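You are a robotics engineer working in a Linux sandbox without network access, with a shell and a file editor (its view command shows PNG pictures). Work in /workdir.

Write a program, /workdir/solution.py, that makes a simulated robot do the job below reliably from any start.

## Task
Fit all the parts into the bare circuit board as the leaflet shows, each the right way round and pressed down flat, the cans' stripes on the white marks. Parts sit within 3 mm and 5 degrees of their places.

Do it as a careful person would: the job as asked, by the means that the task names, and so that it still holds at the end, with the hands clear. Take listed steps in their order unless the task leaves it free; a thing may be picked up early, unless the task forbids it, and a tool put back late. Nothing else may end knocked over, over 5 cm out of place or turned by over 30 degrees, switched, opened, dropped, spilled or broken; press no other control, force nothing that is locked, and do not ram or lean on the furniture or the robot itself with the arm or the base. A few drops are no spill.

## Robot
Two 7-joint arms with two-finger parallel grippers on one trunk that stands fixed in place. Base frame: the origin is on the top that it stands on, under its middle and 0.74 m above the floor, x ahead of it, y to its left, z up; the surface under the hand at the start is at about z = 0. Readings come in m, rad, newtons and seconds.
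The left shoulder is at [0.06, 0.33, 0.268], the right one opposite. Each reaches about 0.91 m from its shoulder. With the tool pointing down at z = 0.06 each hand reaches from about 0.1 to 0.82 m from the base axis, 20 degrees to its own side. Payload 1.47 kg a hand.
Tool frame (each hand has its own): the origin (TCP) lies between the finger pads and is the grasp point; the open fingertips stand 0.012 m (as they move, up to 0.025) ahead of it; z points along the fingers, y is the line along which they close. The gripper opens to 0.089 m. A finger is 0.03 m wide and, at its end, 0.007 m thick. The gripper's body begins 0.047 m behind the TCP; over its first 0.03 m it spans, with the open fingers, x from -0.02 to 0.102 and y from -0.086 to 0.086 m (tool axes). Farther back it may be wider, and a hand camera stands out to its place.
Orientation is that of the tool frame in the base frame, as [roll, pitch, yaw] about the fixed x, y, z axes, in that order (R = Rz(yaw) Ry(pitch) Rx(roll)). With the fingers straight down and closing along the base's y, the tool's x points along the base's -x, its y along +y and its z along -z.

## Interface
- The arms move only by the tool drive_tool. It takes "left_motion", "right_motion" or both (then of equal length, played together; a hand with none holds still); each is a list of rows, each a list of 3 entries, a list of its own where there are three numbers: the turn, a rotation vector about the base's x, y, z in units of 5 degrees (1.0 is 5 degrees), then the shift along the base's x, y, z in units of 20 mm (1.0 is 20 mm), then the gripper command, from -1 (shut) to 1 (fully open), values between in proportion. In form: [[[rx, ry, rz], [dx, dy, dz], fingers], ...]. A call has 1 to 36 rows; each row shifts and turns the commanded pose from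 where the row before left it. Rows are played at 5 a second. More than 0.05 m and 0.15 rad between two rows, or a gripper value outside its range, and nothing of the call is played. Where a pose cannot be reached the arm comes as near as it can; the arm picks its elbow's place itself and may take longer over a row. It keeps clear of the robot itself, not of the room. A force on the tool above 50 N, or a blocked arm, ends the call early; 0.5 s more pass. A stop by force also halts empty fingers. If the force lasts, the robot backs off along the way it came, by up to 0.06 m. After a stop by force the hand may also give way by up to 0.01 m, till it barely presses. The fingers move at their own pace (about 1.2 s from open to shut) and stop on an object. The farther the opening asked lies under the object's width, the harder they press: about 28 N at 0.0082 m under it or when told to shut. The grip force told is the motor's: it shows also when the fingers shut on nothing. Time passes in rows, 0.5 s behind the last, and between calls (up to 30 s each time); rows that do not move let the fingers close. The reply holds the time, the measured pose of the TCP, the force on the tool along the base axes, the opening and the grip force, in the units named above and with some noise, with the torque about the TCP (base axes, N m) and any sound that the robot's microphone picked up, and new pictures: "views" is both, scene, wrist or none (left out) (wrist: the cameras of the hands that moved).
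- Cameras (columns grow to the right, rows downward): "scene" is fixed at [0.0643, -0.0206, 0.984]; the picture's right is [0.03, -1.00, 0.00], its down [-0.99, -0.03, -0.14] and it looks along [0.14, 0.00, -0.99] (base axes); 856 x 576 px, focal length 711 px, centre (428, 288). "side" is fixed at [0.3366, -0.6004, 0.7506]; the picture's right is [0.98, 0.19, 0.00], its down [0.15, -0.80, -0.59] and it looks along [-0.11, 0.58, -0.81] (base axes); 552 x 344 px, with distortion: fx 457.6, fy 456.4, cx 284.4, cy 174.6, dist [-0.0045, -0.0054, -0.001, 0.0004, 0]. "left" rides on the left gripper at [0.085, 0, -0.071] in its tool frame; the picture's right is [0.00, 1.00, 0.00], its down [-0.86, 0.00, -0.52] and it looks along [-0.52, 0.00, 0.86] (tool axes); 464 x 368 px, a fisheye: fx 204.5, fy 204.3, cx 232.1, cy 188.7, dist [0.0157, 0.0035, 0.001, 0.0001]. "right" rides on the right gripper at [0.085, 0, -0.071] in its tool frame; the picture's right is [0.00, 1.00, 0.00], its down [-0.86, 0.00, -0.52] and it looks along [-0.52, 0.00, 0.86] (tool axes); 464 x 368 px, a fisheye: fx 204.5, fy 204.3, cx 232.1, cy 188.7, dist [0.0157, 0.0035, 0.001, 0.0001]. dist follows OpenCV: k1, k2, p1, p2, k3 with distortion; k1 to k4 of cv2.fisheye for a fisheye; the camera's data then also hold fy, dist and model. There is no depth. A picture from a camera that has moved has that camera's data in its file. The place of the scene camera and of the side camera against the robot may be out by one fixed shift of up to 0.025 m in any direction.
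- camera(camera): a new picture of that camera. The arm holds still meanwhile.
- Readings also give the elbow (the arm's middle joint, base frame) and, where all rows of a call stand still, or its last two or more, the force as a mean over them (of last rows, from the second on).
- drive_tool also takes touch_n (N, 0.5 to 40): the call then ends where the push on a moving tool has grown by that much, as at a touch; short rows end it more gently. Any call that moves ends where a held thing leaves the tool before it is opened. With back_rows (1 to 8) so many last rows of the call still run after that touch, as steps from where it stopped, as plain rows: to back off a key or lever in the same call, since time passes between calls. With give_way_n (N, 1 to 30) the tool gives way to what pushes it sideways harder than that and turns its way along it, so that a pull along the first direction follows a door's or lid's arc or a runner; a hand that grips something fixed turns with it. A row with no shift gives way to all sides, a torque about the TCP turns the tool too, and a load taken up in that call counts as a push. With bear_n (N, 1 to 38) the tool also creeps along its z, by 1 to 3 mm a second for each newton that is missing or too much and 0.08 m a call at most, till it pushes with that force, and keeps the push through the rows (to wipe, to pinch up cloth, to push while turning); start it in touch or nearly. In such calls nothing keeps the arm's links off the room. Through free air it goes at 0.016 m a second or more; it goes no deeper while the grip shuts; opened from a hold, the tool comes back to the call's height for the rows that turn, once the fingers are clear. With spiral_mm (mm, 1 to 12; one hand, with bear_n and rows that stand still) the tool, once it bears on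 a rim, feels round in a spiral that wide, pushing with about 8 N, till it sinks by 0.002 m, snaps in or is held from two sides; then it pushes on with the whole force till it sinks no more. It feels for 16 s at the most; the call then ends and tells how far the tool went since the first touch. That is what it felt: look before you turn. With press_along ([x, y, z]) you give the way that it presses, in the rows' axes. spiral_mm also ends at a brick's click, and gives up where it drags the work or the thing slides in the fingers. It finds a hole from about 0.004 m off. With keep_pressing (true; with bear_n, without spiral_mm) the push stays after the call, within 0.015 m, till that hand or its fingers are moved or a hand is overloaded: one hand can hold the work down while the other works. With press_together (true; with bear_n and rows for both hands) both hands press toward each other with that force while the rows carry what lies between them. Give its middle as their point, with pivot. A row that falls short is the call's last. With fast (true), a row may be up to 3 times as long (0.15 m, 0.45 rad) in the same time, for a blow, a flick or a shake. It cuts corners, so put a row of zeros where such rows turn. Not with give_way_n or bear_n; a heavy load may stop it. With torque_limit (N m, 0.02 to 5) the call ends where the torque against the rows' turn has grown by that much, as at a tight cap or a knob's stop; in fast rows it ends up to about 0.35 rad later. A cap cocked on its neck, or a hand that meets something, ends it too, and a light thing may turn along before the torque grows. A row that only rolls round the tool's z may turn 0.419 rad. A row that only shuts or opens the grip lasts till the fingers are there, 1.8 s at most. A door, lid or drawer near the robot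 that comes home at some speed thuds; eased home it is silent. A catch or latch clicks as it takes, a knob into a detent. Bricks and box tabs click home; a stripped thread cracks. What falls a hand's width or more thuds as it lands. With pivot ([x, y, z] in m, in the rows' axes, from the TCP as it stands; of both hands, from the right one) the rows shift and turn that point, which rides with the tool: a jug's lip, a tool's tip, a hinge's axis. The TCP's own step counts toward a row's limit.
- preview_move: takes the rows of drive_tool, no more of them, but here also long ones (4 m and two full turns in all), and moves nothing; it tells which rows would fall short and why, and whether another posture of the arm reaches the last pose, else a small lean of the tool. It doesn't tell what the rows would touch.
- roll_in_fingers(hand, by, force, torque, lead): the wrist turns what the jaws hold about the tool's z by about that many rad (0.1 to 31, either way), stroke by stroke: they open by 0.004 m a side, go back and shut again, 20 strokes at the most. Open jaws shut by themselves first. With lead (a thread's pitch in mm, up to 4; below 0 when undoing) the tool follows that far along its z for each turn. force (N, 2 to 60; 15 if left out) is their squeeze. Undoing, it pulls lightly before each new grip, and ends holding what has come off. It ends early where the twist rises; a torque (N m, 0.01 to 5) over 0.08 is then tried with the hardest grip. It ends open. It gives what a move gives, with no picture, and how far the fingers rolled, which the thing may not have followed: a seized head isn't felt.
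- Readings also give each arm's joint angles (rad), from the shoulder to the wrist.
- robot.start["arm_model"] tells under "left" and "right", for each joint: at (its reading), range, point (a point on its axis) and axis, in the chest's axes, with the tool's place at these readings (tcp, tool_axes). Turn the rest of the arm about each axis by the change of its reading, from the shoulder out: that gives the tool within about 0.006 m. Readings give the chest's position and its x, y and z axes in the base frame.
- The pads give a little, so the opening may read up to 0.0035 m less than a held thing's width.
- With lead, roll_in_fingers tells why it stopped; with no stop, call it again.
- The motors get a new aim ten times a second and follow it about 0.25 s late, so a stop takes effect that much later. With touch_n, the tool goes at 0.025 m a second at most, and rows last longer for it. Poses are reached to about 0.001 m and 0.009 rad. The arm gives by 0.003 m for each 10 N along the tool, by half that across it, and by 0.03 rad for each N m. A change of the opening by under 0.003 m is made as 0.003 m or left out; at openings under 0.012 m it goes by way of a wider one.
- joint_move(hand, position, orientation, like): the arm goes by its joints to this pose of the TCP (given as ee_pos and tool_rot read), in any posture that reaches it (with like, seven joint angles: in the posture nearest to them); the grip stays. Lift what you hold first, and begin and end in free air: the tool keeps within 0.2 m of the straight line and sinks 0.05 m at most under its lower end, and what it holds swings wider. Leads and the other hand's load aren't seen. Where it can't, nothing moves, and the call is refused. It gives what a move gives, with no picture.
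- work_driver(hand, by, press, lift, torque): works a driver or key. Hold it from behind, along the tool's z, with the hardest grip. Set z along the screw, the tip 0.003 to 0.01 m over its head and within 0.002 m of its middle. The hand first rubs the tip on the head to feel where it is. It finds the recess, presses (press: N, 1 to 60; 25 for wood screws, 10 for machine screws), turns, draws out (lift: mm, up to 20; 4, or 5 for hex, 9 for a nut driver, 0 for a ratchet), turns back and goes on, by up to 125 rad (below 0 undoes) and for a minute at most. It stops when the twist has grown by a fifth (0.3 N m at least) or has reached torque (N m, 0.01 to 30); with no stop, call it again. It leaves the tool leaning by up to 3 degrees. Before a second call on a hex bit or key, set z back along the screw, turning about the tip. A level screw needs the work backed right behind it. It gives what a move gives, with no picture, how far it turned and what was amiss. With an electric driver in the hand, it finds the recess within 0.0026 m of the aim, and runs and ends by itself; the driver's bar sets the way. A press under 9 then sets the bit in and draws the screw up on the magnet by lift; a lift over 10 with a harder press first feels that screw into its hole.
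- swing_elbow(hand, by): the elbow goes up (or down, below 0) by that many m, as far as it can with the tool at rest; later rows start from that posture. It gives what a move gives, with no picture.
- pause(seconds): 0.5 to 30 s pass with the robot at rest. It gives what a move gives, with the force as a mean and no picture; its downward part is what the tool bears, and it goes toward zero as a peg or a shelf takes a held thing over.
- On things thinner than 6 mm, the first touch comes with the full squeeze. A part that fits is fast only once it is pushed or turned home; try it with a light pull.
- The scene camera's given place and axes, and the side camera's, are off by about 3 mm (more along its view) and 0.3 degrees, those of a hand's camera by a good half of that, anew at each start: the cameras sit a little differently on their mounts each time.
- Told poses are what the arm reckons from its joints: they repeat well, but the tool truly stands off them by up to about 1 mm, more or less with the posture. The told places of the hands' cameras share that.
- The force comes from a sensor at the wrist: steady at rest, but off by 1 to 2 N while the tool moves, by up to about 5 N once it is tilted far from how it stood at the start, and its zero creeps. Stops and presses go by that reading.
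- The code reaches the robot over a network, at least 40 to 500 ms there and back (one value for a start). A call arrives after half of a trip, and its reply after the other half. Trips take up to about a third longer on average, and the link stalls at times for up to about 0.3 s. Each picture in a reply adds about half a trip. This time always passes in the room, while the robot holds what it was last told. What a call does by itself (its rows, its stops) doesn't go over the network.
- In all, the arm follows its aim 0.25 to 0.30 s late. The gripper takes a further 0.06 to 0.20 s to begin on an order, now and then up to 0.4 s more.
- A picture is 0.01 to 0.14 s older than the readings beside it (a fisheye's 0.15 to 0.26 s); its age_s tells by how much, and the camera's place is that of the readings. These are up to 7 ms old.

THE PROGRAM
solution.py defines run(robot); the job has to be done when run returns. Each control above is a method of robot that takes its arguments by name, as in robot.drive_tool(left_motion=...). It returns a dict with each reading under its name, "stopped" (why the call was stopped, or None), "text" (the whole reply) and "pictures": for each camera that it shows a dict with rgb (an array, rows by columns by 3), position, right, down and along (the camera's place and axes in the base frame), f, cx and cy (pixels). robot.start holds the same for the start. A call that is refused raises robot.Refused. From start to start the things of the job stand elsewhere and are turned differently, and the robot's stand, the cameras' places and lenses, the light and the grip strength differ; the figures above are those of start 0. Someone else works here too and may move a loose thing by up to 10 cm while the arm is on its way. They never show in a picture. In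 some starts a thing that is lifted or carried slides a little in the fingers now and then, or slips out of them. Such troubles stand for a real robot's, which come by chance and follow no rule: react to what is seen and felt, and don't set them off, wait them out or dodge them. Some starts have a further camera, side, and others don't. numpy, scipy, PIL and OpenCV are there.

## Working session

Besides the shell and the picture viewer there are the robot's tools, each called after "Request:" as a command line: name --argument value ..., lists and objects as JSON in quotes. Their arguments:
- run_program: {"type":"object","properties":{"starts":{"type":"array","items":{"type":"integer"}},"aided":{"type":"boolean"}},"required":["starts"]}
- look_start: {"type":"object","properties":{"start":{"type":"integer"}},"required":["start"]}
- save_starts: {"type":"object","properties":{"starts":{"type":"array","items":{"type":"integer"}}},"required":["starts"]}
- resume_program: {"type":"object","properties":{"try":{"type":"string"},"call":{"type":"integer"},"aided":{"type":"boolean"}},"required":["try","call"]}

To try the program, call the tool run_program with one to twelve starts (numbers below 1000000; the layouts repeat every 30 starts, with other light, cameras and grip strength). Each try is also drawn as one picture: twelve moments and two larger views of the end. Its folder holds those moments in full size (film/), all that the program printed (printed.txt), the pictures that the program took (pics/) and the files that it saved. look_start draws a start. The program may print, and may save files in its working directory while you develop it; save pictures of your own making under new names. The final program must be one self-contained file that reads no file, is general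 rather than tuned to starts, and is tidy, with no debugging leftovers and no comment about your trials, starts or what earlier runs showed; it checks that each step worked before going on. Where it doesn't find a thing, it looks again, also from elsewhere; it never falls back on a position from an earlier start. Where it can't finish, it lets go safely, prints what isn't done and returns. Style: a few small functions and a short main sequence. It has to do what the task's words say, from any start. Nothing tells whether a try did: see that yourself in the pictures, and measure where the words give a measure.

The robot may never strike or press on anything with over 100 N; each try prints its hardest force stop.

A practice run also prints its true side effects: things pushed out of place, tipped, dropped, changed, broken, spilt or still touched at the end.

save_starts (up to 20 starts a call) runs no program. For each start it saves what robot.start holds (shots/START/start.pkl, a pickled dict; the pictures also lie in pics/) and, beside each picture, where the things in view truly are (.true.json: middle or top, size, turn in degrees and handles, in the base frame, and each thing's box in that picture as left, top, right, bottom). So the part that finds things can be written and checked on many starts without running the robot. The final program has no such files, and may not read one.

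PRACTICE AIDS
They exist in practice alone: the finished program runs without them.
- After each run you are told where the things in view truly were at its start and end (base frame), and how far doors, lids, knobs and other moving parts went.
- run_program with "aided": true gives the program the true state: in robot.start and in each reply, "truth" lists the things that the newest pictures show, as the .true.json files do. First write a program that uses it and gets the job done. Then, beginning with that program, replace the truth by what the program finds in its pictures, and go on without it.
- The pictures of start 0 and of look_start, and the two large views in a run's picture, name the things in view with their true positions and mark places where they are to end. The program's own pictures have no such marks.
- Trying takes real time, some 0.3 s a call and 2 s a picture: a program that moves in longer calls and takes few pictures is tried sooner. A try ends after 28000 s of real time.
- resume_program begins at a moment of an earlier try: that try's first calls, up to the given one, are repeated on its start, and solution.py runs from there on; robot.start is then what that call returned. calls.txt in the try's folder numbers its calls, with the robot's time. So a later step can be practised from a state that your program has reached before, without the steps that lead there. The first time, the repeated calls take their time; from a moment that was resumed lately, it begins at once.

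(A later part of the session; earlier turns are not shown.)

View /workdir/v/a.png

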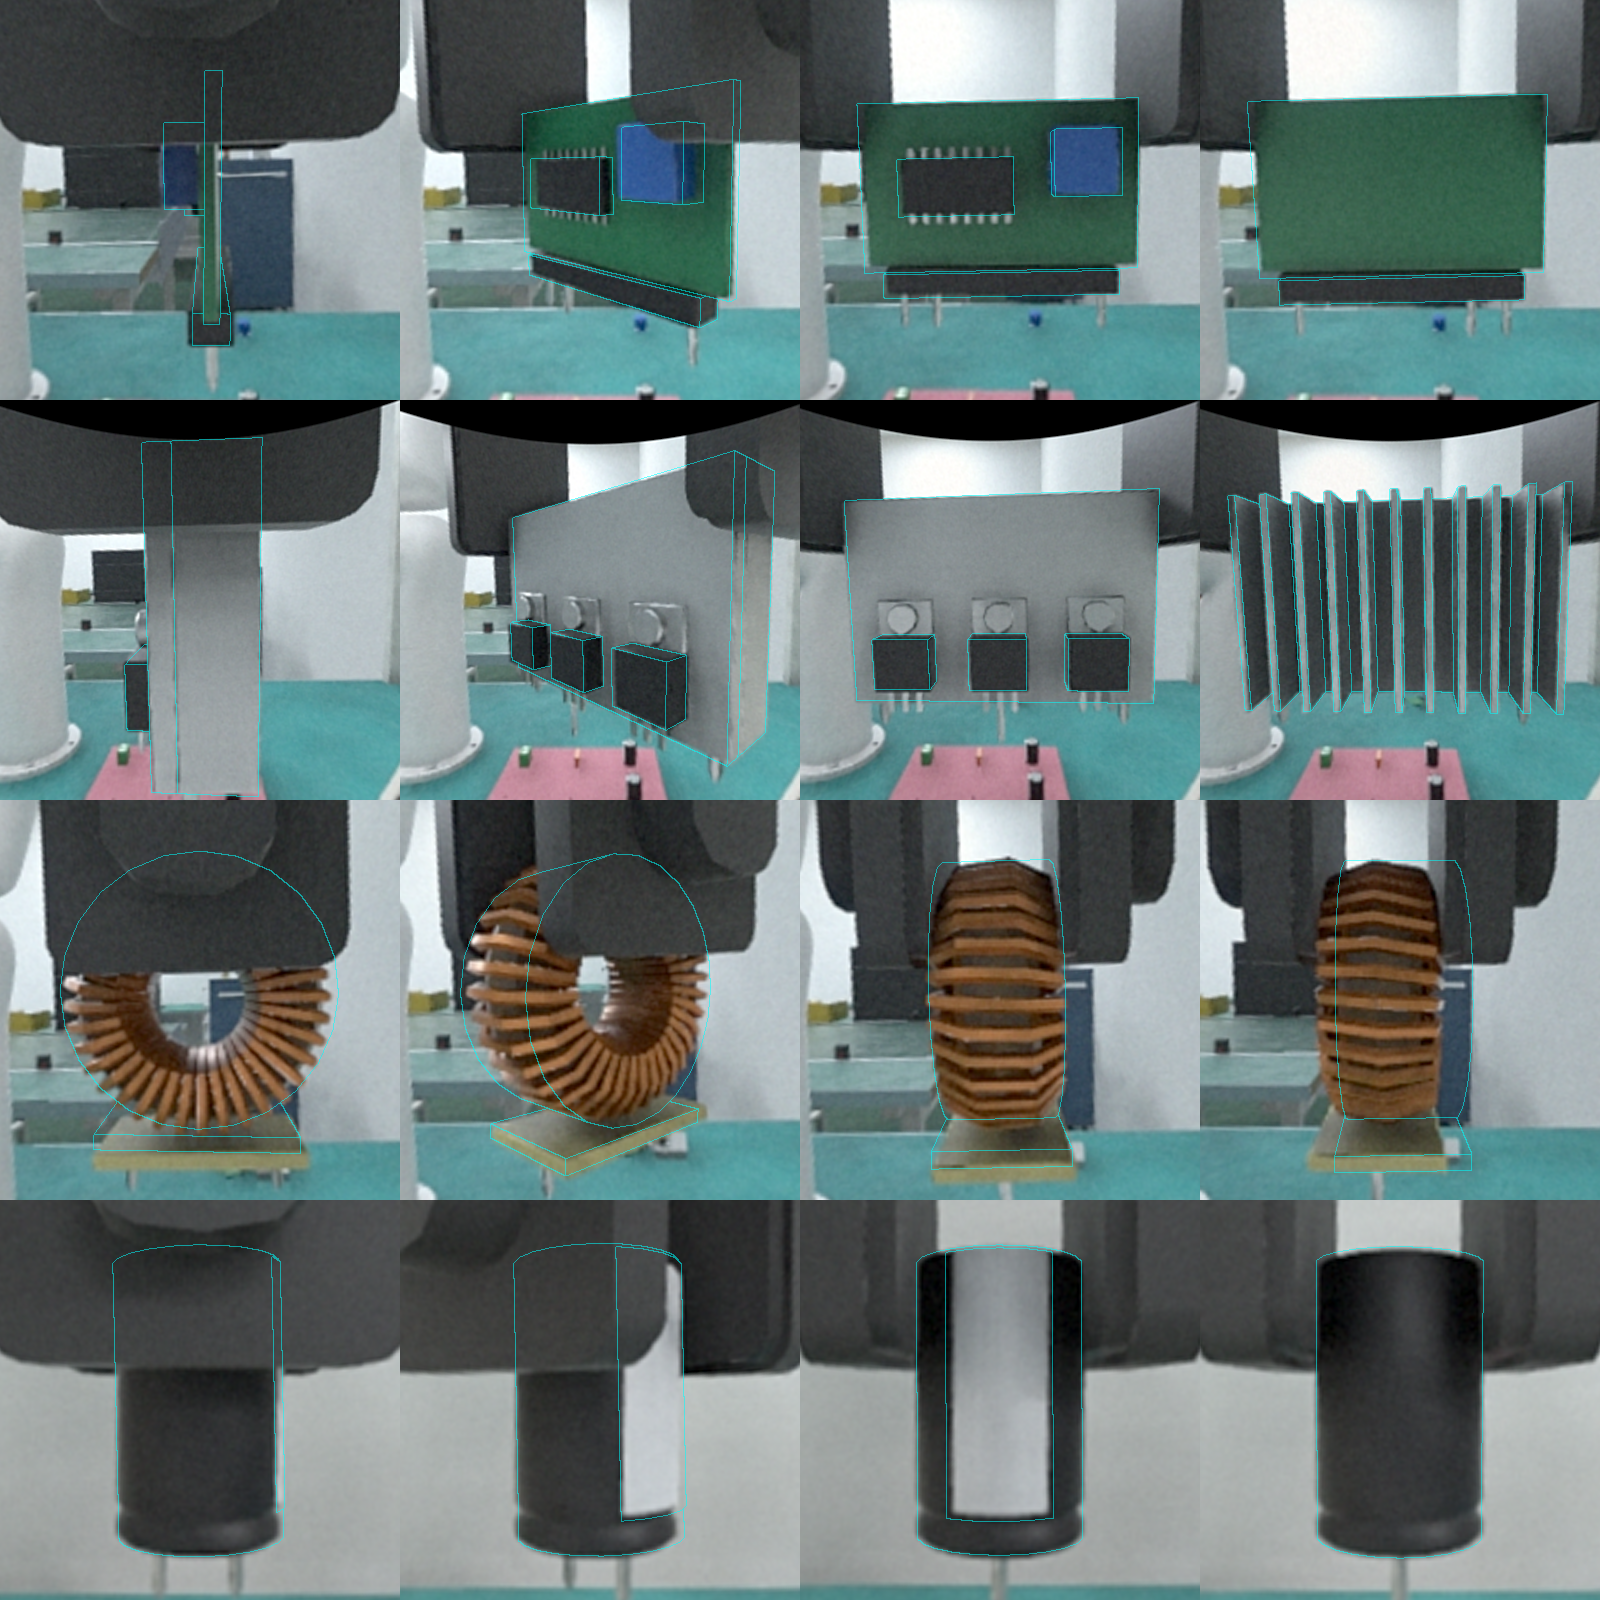

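```bash
cd /workdir && ls && wc src/* dev/*.py && cat src/a_kit.py
```

```text
dev
mk.sh
pics
runs
shots
solution.py
src
start0
v
  164  1035  7647 src/a_kit.py
   86   539  4541 src/b_view.py
   27    72  1732 dev/bd.py
   37   126  2112 dev/cal1.py
   22    65  1367 dev/cal2.py
   16    39  1071 dev/crops.py
   16    23   785 dev/e1.py
  108   304  6453 dev/e10.py
   42   140  3260 dev/e11.py
   50   136  3581 dev/e12.py
   17    40  1027 dev/e13.py
   28    53  1451 dev/e2.py
   31    57  1817 dev/e3.py
   17    40  1057 dev/e4.py
   26    37  1490 dev/e5.py
    9    24   495 dev/e6.py
   22    52  1005 dev/e7.py
   44   111  2446 dev/e8.py
   63   185  3465 dev/e9.py
   27    47  1316 dev/geo.py
   41   135  2428 dev/lib0.py
   23    59  1423 dev/lib1.py
   18    75  1339 dev/model0.py
   21    69  1820 dev/t.py
   13    33   661 dev/v1.py
   20    39  1132 dev/v2.py
  988  3535 56921 total
"""Fit the parts into the circuit board in the leaflet's order, guided by the hand cameras.

Lengths are in metres, except in the drawings of the kit, which are in millimetres. A part's
frame has x to its right, y to its back and z up, from the middle of its pins on its underside;
the board's frame has the same axes, from the middle of its top.
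"""
import itertools
from collections import namedtuple

import cv2
import numpy as np
from scipy.ndimage import gaussian_filter
from scipy.optimize import least_squares
from scipy.spatial.transform import Rotation

MM = 0.001
X, Y, Z = np.eye(3)


# ---------------------------------------------------------------- poses

def pose(place=(0, 0, 0), axes=np.eye(3)):
    matrix = np.eye(4)
    matrix[:3, :3], matrix[:3, 3] = axes, place
    return matrix


def turn(axis, degrees):
    return Rotation.from_rotvec(np.radians(degrees) * np.asarray(axis)).as_matrix()


def turn_between(start, end):
    return Rotation.from_matrix(end[:3, :3] @ start[:3, :3].T).as_rotvec()


def nudged(frame, step, about=None):
    """The frame shifted by step[:3] and turned by step[3:] about a point, by default its origin."""
    about = frame[:3, 3] if about is None else about
    axes = Rotation.from_rotvec(step[3:]).as_matrix()
    return pose(about + step[:3] - axes @ about, axes) @ frame


def carried(frame, points):
    return np.asarray(points) @ frame[:3, :3].T + frame[:3, 3]


def unit(vectors):
    return vectors / np.linalg.norm(vectors, axis=-1, keepdims=True)


inverse = np.linalg.inv


# ---------------------------------------------------------------- the kit

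Solid = namedtuple("Solid", "colour normals offsets faces corners")


def prism(colour, outline, low, high, axis=2):
    """A convex solid: an anticlockwise outline drawn out along an axis. Round sides are one face."""
    outline = np.array(outline, float)
    count = len(outline)
    sides = unit((np.roll(outline, -1, 0) - outline) @ [[0, -1], [1, 0]])
    normals = np.vstack([np.c_[sides, np.zeros(count)], -Z, Z])
    offsets = np.r_[(sides * outline).sum(1), -low, high]
    faces = np.r_[np.arange(count) * (count == 4), 4, 5]
    corners = np.array([(*point, height) for point in outline for height in (low, high)])
    return Solid(colour, np.roll(normals, axis + 1, 1), offsets * MM, faces, np.roll(corners, axis + 1, 1) * MM)


def box(colour, x, y, z):
    """A box; each side is given as a range, or as a width about the middle."""
    (x0, x1), (y0, y1) = (side if isinstance(side, tuple) else (-side / 2, side / 2) for side in (x, y))
    return prism(colour, [(x0, y0), (x1, y0), (x1, y1), (x0, y1)], *z)


def arc(radius, degrees=range(0, 360, 15), middle=(0, 0)):
    return middle + radius * np.c_[np.cos(np.radians(degrees)), np.sin(np.radians(degrees))]


def can(colour, radius, height):
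    return [prism(colour, arc(radius), 0, height),
            prism("metal", arc(0.8 * radius), height - 1, height + 0.1),
            prism("metal", arc(radius + 0.2, range(-124, -55, 17)), 0.11 * height, height - 0.3)]


class Kind:
    """A kind of part: its solids, its pins, and how far above its underside the fingertips go."""

    def __init__(self, name, solids, pins, tip, rolls=False, two_way=False):
        self.name, self.solids, self.tip, self.rolls, self.two_way = name, solids, tip * MM, rolls, two_way
        self.pins = np.array([(x, y, 0) for x, y in pins]) * MM
        self.corners = np.vstack([solid.corners for solid in solids])
        self.low, self.high = self.corners.min(0), self.corners.max(0)
        self.size, self.middle = self.high - self.low, (self.high + self.low) / 2
        self.radius = np.linalg.norm(self.corners - self.middle, axis=1).max()


RELAY = Kind("relay", [box("blue", 19, 15.4, (0, 15.5))], [(-6, 6), (7, 0), (-6, -6)], 3)
BUZZER = Kind("buzzer", [prism("black", arc(6), 0, 9.5), prism("metal", arc(1, range(0, 360, 45)), 9, 9.6)],
              [(-3.8, 0), (3.8, 0)], 2, rolls=True)
SMALL_TRANSFORMER = Kind("small transformer", [
    box("black", 17, 16, (0, 3)), box("blue", 19, 6, (3, 18)), box("yellow", 12.5, 14.5, (4.5, 15))],
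    [(0, 6), (-6, -6), (6, -6)], 4)
TERMINAL = Kind("terminal", [box("green", 16, 12, (0, 17))]
                + [prism("metal", arc(2.3, range(0, 360, 30), (x, 0)), 16, 17.1) for x in (-3.8, 3.8)],
                [(-3.8, 0), (3.8, 0)], 4)
FILM = Kind("film capacitor", [box("red", 25.6, 10.4, (0, 19.6))], [(-11, 0), (11, 0)], 5, two_way=True)
FUSE = Kind("fuse", [box("orange", 19, 5, (0, 10)), box("orange", 19, 6, (10, 12.5))],
            [(-4.6, 0), (4.6, 0)], 2, two_way=True)
BLACK_CAN = Kind("black can", can("black", 8, 26), [(0, 3.75), (0, -3.75)], 10, rolls=True)
CARD = Kind("control card", [
    box("green", 40, 1.6, (3.5, 28)), box("black", 34, 4, (0, 3.5)),
    box("black", (-14, 2), (-3.5, -0.8), (12, 20)), box("blue", (7.5, 16.5), (-5, -0.8), (14.5, 23.5))],
    [(-15, 0), (-10, 0), (15, 0)], 16)
HEAT_SINK = Kind("heat sink", [box("metal", 56, (-3.5, -0.5), (0, 38))]
                 + [box("metal", (x - 0.6, x + 0.6), (-0.5, 8.5), (0, 38)) for x in np.linspace(-27.4, 27.4, 11)]
                 + [box("black", (x - 5, x + 5), (-8, -3.5), (4, 13)) for x in (-17, 0, 17)],
                 [(-24, 0), (24, 0), (0, -7)], 22)
BROWN_CAN = Kind("brown can", can("brown", 12.5, 40), [(0, 5), (0, -5)], 22, rolls=True)
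INDUCTOR = Kind("inductor", [box("tan", 16, 26, (0, 2)), prism("copper", arc(17.5, middle=(0, 20)), -7, 7, axis=0)],
                [(0, 10), (0, -10)], 15, two_way=True)
LARGE_TRANSFORMER = Kind("large transformer", [
    box("black", 36, 38, (0, 4)), box("yellow", 42, 15, (2, 42)), box("yellow", 29, 33, (10, 33)),
    box("black", 33, 35, (33, 34.5)), box("metal", 32, 9, (41, 42.1))],
    [(-10, 16), (10, 16), (-15, -16), (-5, -16), (5, -16), (15, -16)], 18)

Site = namedtuple("Site", "name kind x y z")
LEAFLET = [
    Site("K1", RELAY, 82, -38, 0), Site("BZ", BUZZER, -26, -28, 0),
    Site("T2", SMALL_TRANSFORMER, -52, -38, 0), Site("J1", TERMINAL, -84, -38, 0),
    Site("C5", FILM, 46, -19, 0), Site("C6", FILM, 46, -42, 0),
    Site("F1", FUSE, -84, 34, 8), Site("F2", FUSE, -84, 8, 8),
    Site("C1", BLACK_CAN, -52, 40, 0), Site("C2", BLACK_CAN, -52, 16, 0), Site("C3", BLACK_CAN, -52, -8, 0),
    Site("U1", CARD, 4, -42, 0),
    Site("Q1", HEAT_SINK, -4, 44, 0), Site("Q2", HEAT_SINK, 64, 44, 0),
    Site("C4", BROWN_CAN, 46, 10, 0), Site("L1", INDUCTOR, 84, 4, 0),
    Site("T1", LARGE_TRANSFORMER, -4, 3, 0)]
PIN = 6 * MM
MAT_TOP, BOARD_TOP = 14 * MM, 19.6 * MM


def seat(site):
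    """A site's pose on the board."""
    return pose(np.array([site.x, site.y, site.z]) * MM)


def holes(sites):
    return np.vstack([carried(seat(site), site.kind.pins) for site in sites if not site.z])


def cast(solids, frame, origin, rays):
    """For each ray: the face that it meets first (6 numbers a solid, -1 for none) and its distance."""
    local = inverse(frame)
    origin, rays = carried(local, origin), (rays.reshape(-1, 3) @ local[:3, :3].T).astype(np.float32)
    face, depth = np.full(len(rays), -1), np.full(len(rays), np.inf, np.float32)
    for number, solid in enumerate(solids):
        slope = solid.normals.astype(np.float32) @ rays.T + 1e-9
        distance = (solid.offsets - solid.normals @ origin).astype(np.float32)[:, None] / slope
        entries = np.where(slope < 0, distance, 0)
        entry = entries.max(0)
        hit = np.flatnonzero((entry < np.where(slope > 0, distance, np.inf).min(0)) & (entry < depth) & (entry > 0))
        face[hit], depth[hit] = 6 * number + solid.faces[entries[:, hit].argmax(0)], entry[hit]
    return face, depth
```

```bash
cd /workdir && cat src/b_view.py && cat dev/t.py && cat dev/v2.py
```

```text
# ---------------------------------------------------------------- pictures

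class View:
    """A picture of a fisheye hand camera; mount corrects the camera's told pose in its own axes."""

    def __init__(self, picture, mount=np.zeros(6)):
        self.rgb, self.dist = picture["rgb"], np.r_[1, picture["dist"]][::-1]
        self.focus, self.centre = np.array([picture["f"], picture["fy"]]), np.array([picture["cx"], picture["cy"]])
        axes = Rotation.from_matrix(np.column_stack([picture["right"], picture["down"], picture["along"]]))
        self.told = pose(picture["position"], axes.as_matrix())
        self.remount(mount)

    def remount(self, mount):
        frame = self.told @ nudged(pose(), mount)
        self.place, self.axes = frame[:3, 3], frame[:3, :3]
        return self

    def pixels(self, points):
        local = (points - self.place) @ self.axes
        aside = np.hypot(local[..., :1], local[..., 1:2]) + 1e-12
        angle = np.arctan2(aside, local[..., 2:])
        return self.centre + self.focus * local[..., :2] * angle * np.polyval(self.dist, angle ** 2) / aside

    def sample(self, points):
        """The colours seen at a grid of points."""
        return cv2.remap(self.rgb.astype(np.float32), self.pixels(points).astype(np.float32), None, cv2.INTER_CUBIC)

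    def covers(self, points, rows=None):
        """Which points lie inside the lens's round picture, and above a given row."""
        pixels = self.pixels(points)
        inside = np.linalg.norm(pixels - self.centre, axis=-1) < 0.47 * self.rgb.shape[1]
        return inside & (pixels[..., 1] > 1) & (pixels[..., 1] < (rows or len(self.rgb) - 2))

    def window(self, middle, radius, step):
        """A square of points that faces the camera, set askew so that no edge runs along its rows."""
        ahead = unit(middle - self.place)
        across = turn(ahead, 27) @ unit(np.cross(ahead, self.axes[:, 1]))
        axes = np.array([across, np.cross(ahead, across)])
        ticks = np.arange(-radius, radius + step, step)
        return middle + np.dstack(np.meshgrid(ticks, ticks)) @ axes, axes


def blur(image, sigma):
    return cv2.GaussianBlur(image.astype(np.float32), (0, 0), sigma)


def edge_equations(kind, frame, view, others):
    """Normal equations for the step of a part's pose that lays its drawn edges on the picture's."""
    step = 0.35 * MM
    middle = carried(frame, kind.middle)
    points, axes = view.window(middle, kind.radius + 3 * MM, step)
    shape, rays, seen = points.shape[:2], unit(points - view.place), view.sample(points)
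    face, depth = (layer.reshape(shape) for layer in cast(kind.solids, frame, view.place, rays))
    hidden = ~view.covers(points)
    for solids, other in others:
        hidden |= cast(solids, other, view.place, rays)[1].reshape(shape) < depth
    drawn = np.zeros_like(seen)
    for number in np.unique(face):
        mask = (face == number) & ~hidden
        shade = blur(seen * mask[..., None], 4) / (blur(mask, 4)[..., None] + 1e-6)
        drawn += blur(face == number, 1.5)[..., None] * shade
    depth = cv2.erode(np.minimum(depth, 9), np.ones((5, 5)))
    use = (depth < 9) & (blur(hidden, 1.5) < 0.02) & (blur(cv2.Laplacian(face.astype(np.float32), -1) != 0, 1) > 0.05)
    slope = np.stack(np.gradient(drawn, step, axis=(1, 0)), -1)[use] @ axes
    ray, ahead, error = rays[use][:, None], np.cross(*axes), (drawn - seen)[use]
    slope -= (slope * ray).sum(-1, keepdims=True) / (ray @ ahead)[..., None] * ahead
    arm = view.place + ray * depth[use][:, None, None] - middle
    weight = 1 / np.sqrt(150 + (error ** 2).mean(-1, keepdims=True)) / 5
    rows = (np.concatenate([slope, np.cross(arm, slope)], -1) * weight[..., None]).reshape(-1, 6)
    return rows.T @ rows, rows.T @ (error * weight).ravel()


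def refine(kind, frame, views, spread, others=(), axes=np.eye(3)):
    """A part's pose fitted to its edges. spread: its doubt along (mm) and about (degrees) the axes."""
    both = np.kron(np.eye(2), axes)
    prior = both @ np.diag(1 / (np.array(spread) * np.repeat([MM, np.radians(1)], 3)) ** 2) @ both.T
    total = np.zeros(6)
    for _ in range(14):
        matrices, sides = zip(*(edge_equations(kind, frame, view, others) for view in views))
        step = 1.3 * np.linalg.solve(sum(matrices) + prior, sum(sides) - prior @ total)
        frame, total = nudged(frame, step, carried(frame, kind.middle)), total + step
        if np.linalg.norm(step[:3]) + np.linalg.norm(step[3:]) * kind.radius < 0.03 * MM:
            break
    return frame
import pickle,sys,glob,time
for f in sorted(glob.glob('/workdir/src/[a-y]_*.py')): exec(compile(open(f).read(),f,'exec'))
np.set_printoptions(precision=2,suppress=True,linewidth=200)
SRC=dict(K1=(.198,-.223),BZ=(.198,.163),T2=(.198,.225),J1=(.198,.287),C5=(.198,-.285),C6=(.198,-.347),F1=(.26,.225),F2=(.26,.287),C1=(.26,.163),C2=(.322,.225),C3=(.322,.287),U1=(.26,-.223),Q1=(.322,-.232),Q2=(.322,-.338),C4=(.26,-.347),L1=(.26,-.291),T1=(.322,.16))
SITE={s.name:s for s in LEAFLET}
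def pics(run): return [r for r in pickle.load(open('/workdir/runs/%s/log.pkl'%run,'rb')) if r.get('tag') and r.get('pictures')]
g=lambda r:list(r['pictures'].values())[0]
def tool(r,arm): return pose(r[arm+'_ee_pos'],Rotation.from_euler('xyz',r[arm+'_tool_rot']).as_matrix())
def sheet(ims,cols,f):
    n=max(i.shape[0] for i in ims);m=max(i.shape[1] for i in ims);rows=-(-len(ims)//cols);M=np.zeros((rows*n,cols*m,3),np.uint8)
    for k,i in enumerate(ims): M[k//cols*n:k//cols*n+i.shape[0],k%cols*m:k%cols*m+i.shape[1]]=i
    cv2.imwrite(f,M[...,::-1])
def overlay(kind,frame,view,n=300,others=(),margin=0.004,text=None,gamma=0.75):
    mid=carried(frame,kind.middle);ahead=unit(mid-view.place);a=unit(np.cross(ahead,view.axes[:,1]));b=np.cross(ahead,a)
    t=np.linspace(-1,1,n)*(kind.radius+margin);P=mid+np.dstack(np.meshgrid(t,t))@np.array([a,b])
    im=(255*(np.clip(view.sample(P),0,255)/255)**gamma).astype(np.uint8);rays=unit(P-view.place)
    for sol,fr,col in [(kind.solids,frame,(0,255,255))]+[(s,f,(255,0,255)) for s,f in others]:
        f=cast(sol,fr,view.place,rays)[0].reshape(n,n);e=np.zeros((n,n),bool);e[1:]|=f[1:]!=f[:-1];e[:,1:]|=f[:,1:]!=f[:,:-1]
        im[e]=(0.45*im[e]+0.55*np.array(col)).astype(np.uint8)
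    if text: im=np.ascontiguousarray(im);cv2.putText(im,text,(3,14),0,0.45,(255,255,0),1)
    return im
exec(open('dev/t.py').read())
L=pics('016_start4');ims=[]
M=dict(left=np.r_[np.array([0.15,-0.25,0])*MM,np.radians([-0.3,-0.05,0.1])],right=np.r_[np.array([2.5,1.4,-5.2])*MM,np.radians([0.08,-0.16,0.06])])
TIP=dict(T2=9,F1=6,C1=16,T1=30,BZ=4,K1=8,U1=21,Q1=28,L1=24);W=dict(T2=19,F1=19,C1=16,T1=42,BZ=12,K1=19,U1=40,Q1=56,L1=16)
def held(k):
    V=[]
    for r in L:
        if r['tag'][0]==k:
            H='right' if r['arm']=='left' else 'left';T=tool(r['read'],H);v=View(g(r));v.told=inverse(T)@v.told;v.remount(M[r['arm']]);V.append(v)
    reach=np.interp(W[k],[0,30,45,60,89],[25,25,23.7,21,12.5])
    F=pose([0,0,(reach+TIP[k])*MM],turn(Y,180).T@turn(Z,-90))
    fing=[([box('black',31,(s*W[k]/2,s*(W[k]/2+14))[::s],(-30,reach)) for s in(1,-1)],pose())]
    return V,F,fing
if __name__=='__main__':
  for k in sys.argv[1:]:
    kind=SITE[k].kind;V,F,fing=held(k)
    F2=refine(kind,F,V,[2,2,2,1,1,1],fing);print(k,(F2[:3,3]-F[:3,3])*1000,np.degrees(turn_between(F,F2)))
    for i in(0,1,2,4):
        F3=refine(kind,F2,[V[i]],[.5,.5,.5,.1,.1,.1],fing);ims.append(overlay(kind,F3,V[i],400)[::-1,::-1])
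  sheet(ims,4,'v/a.png')
```

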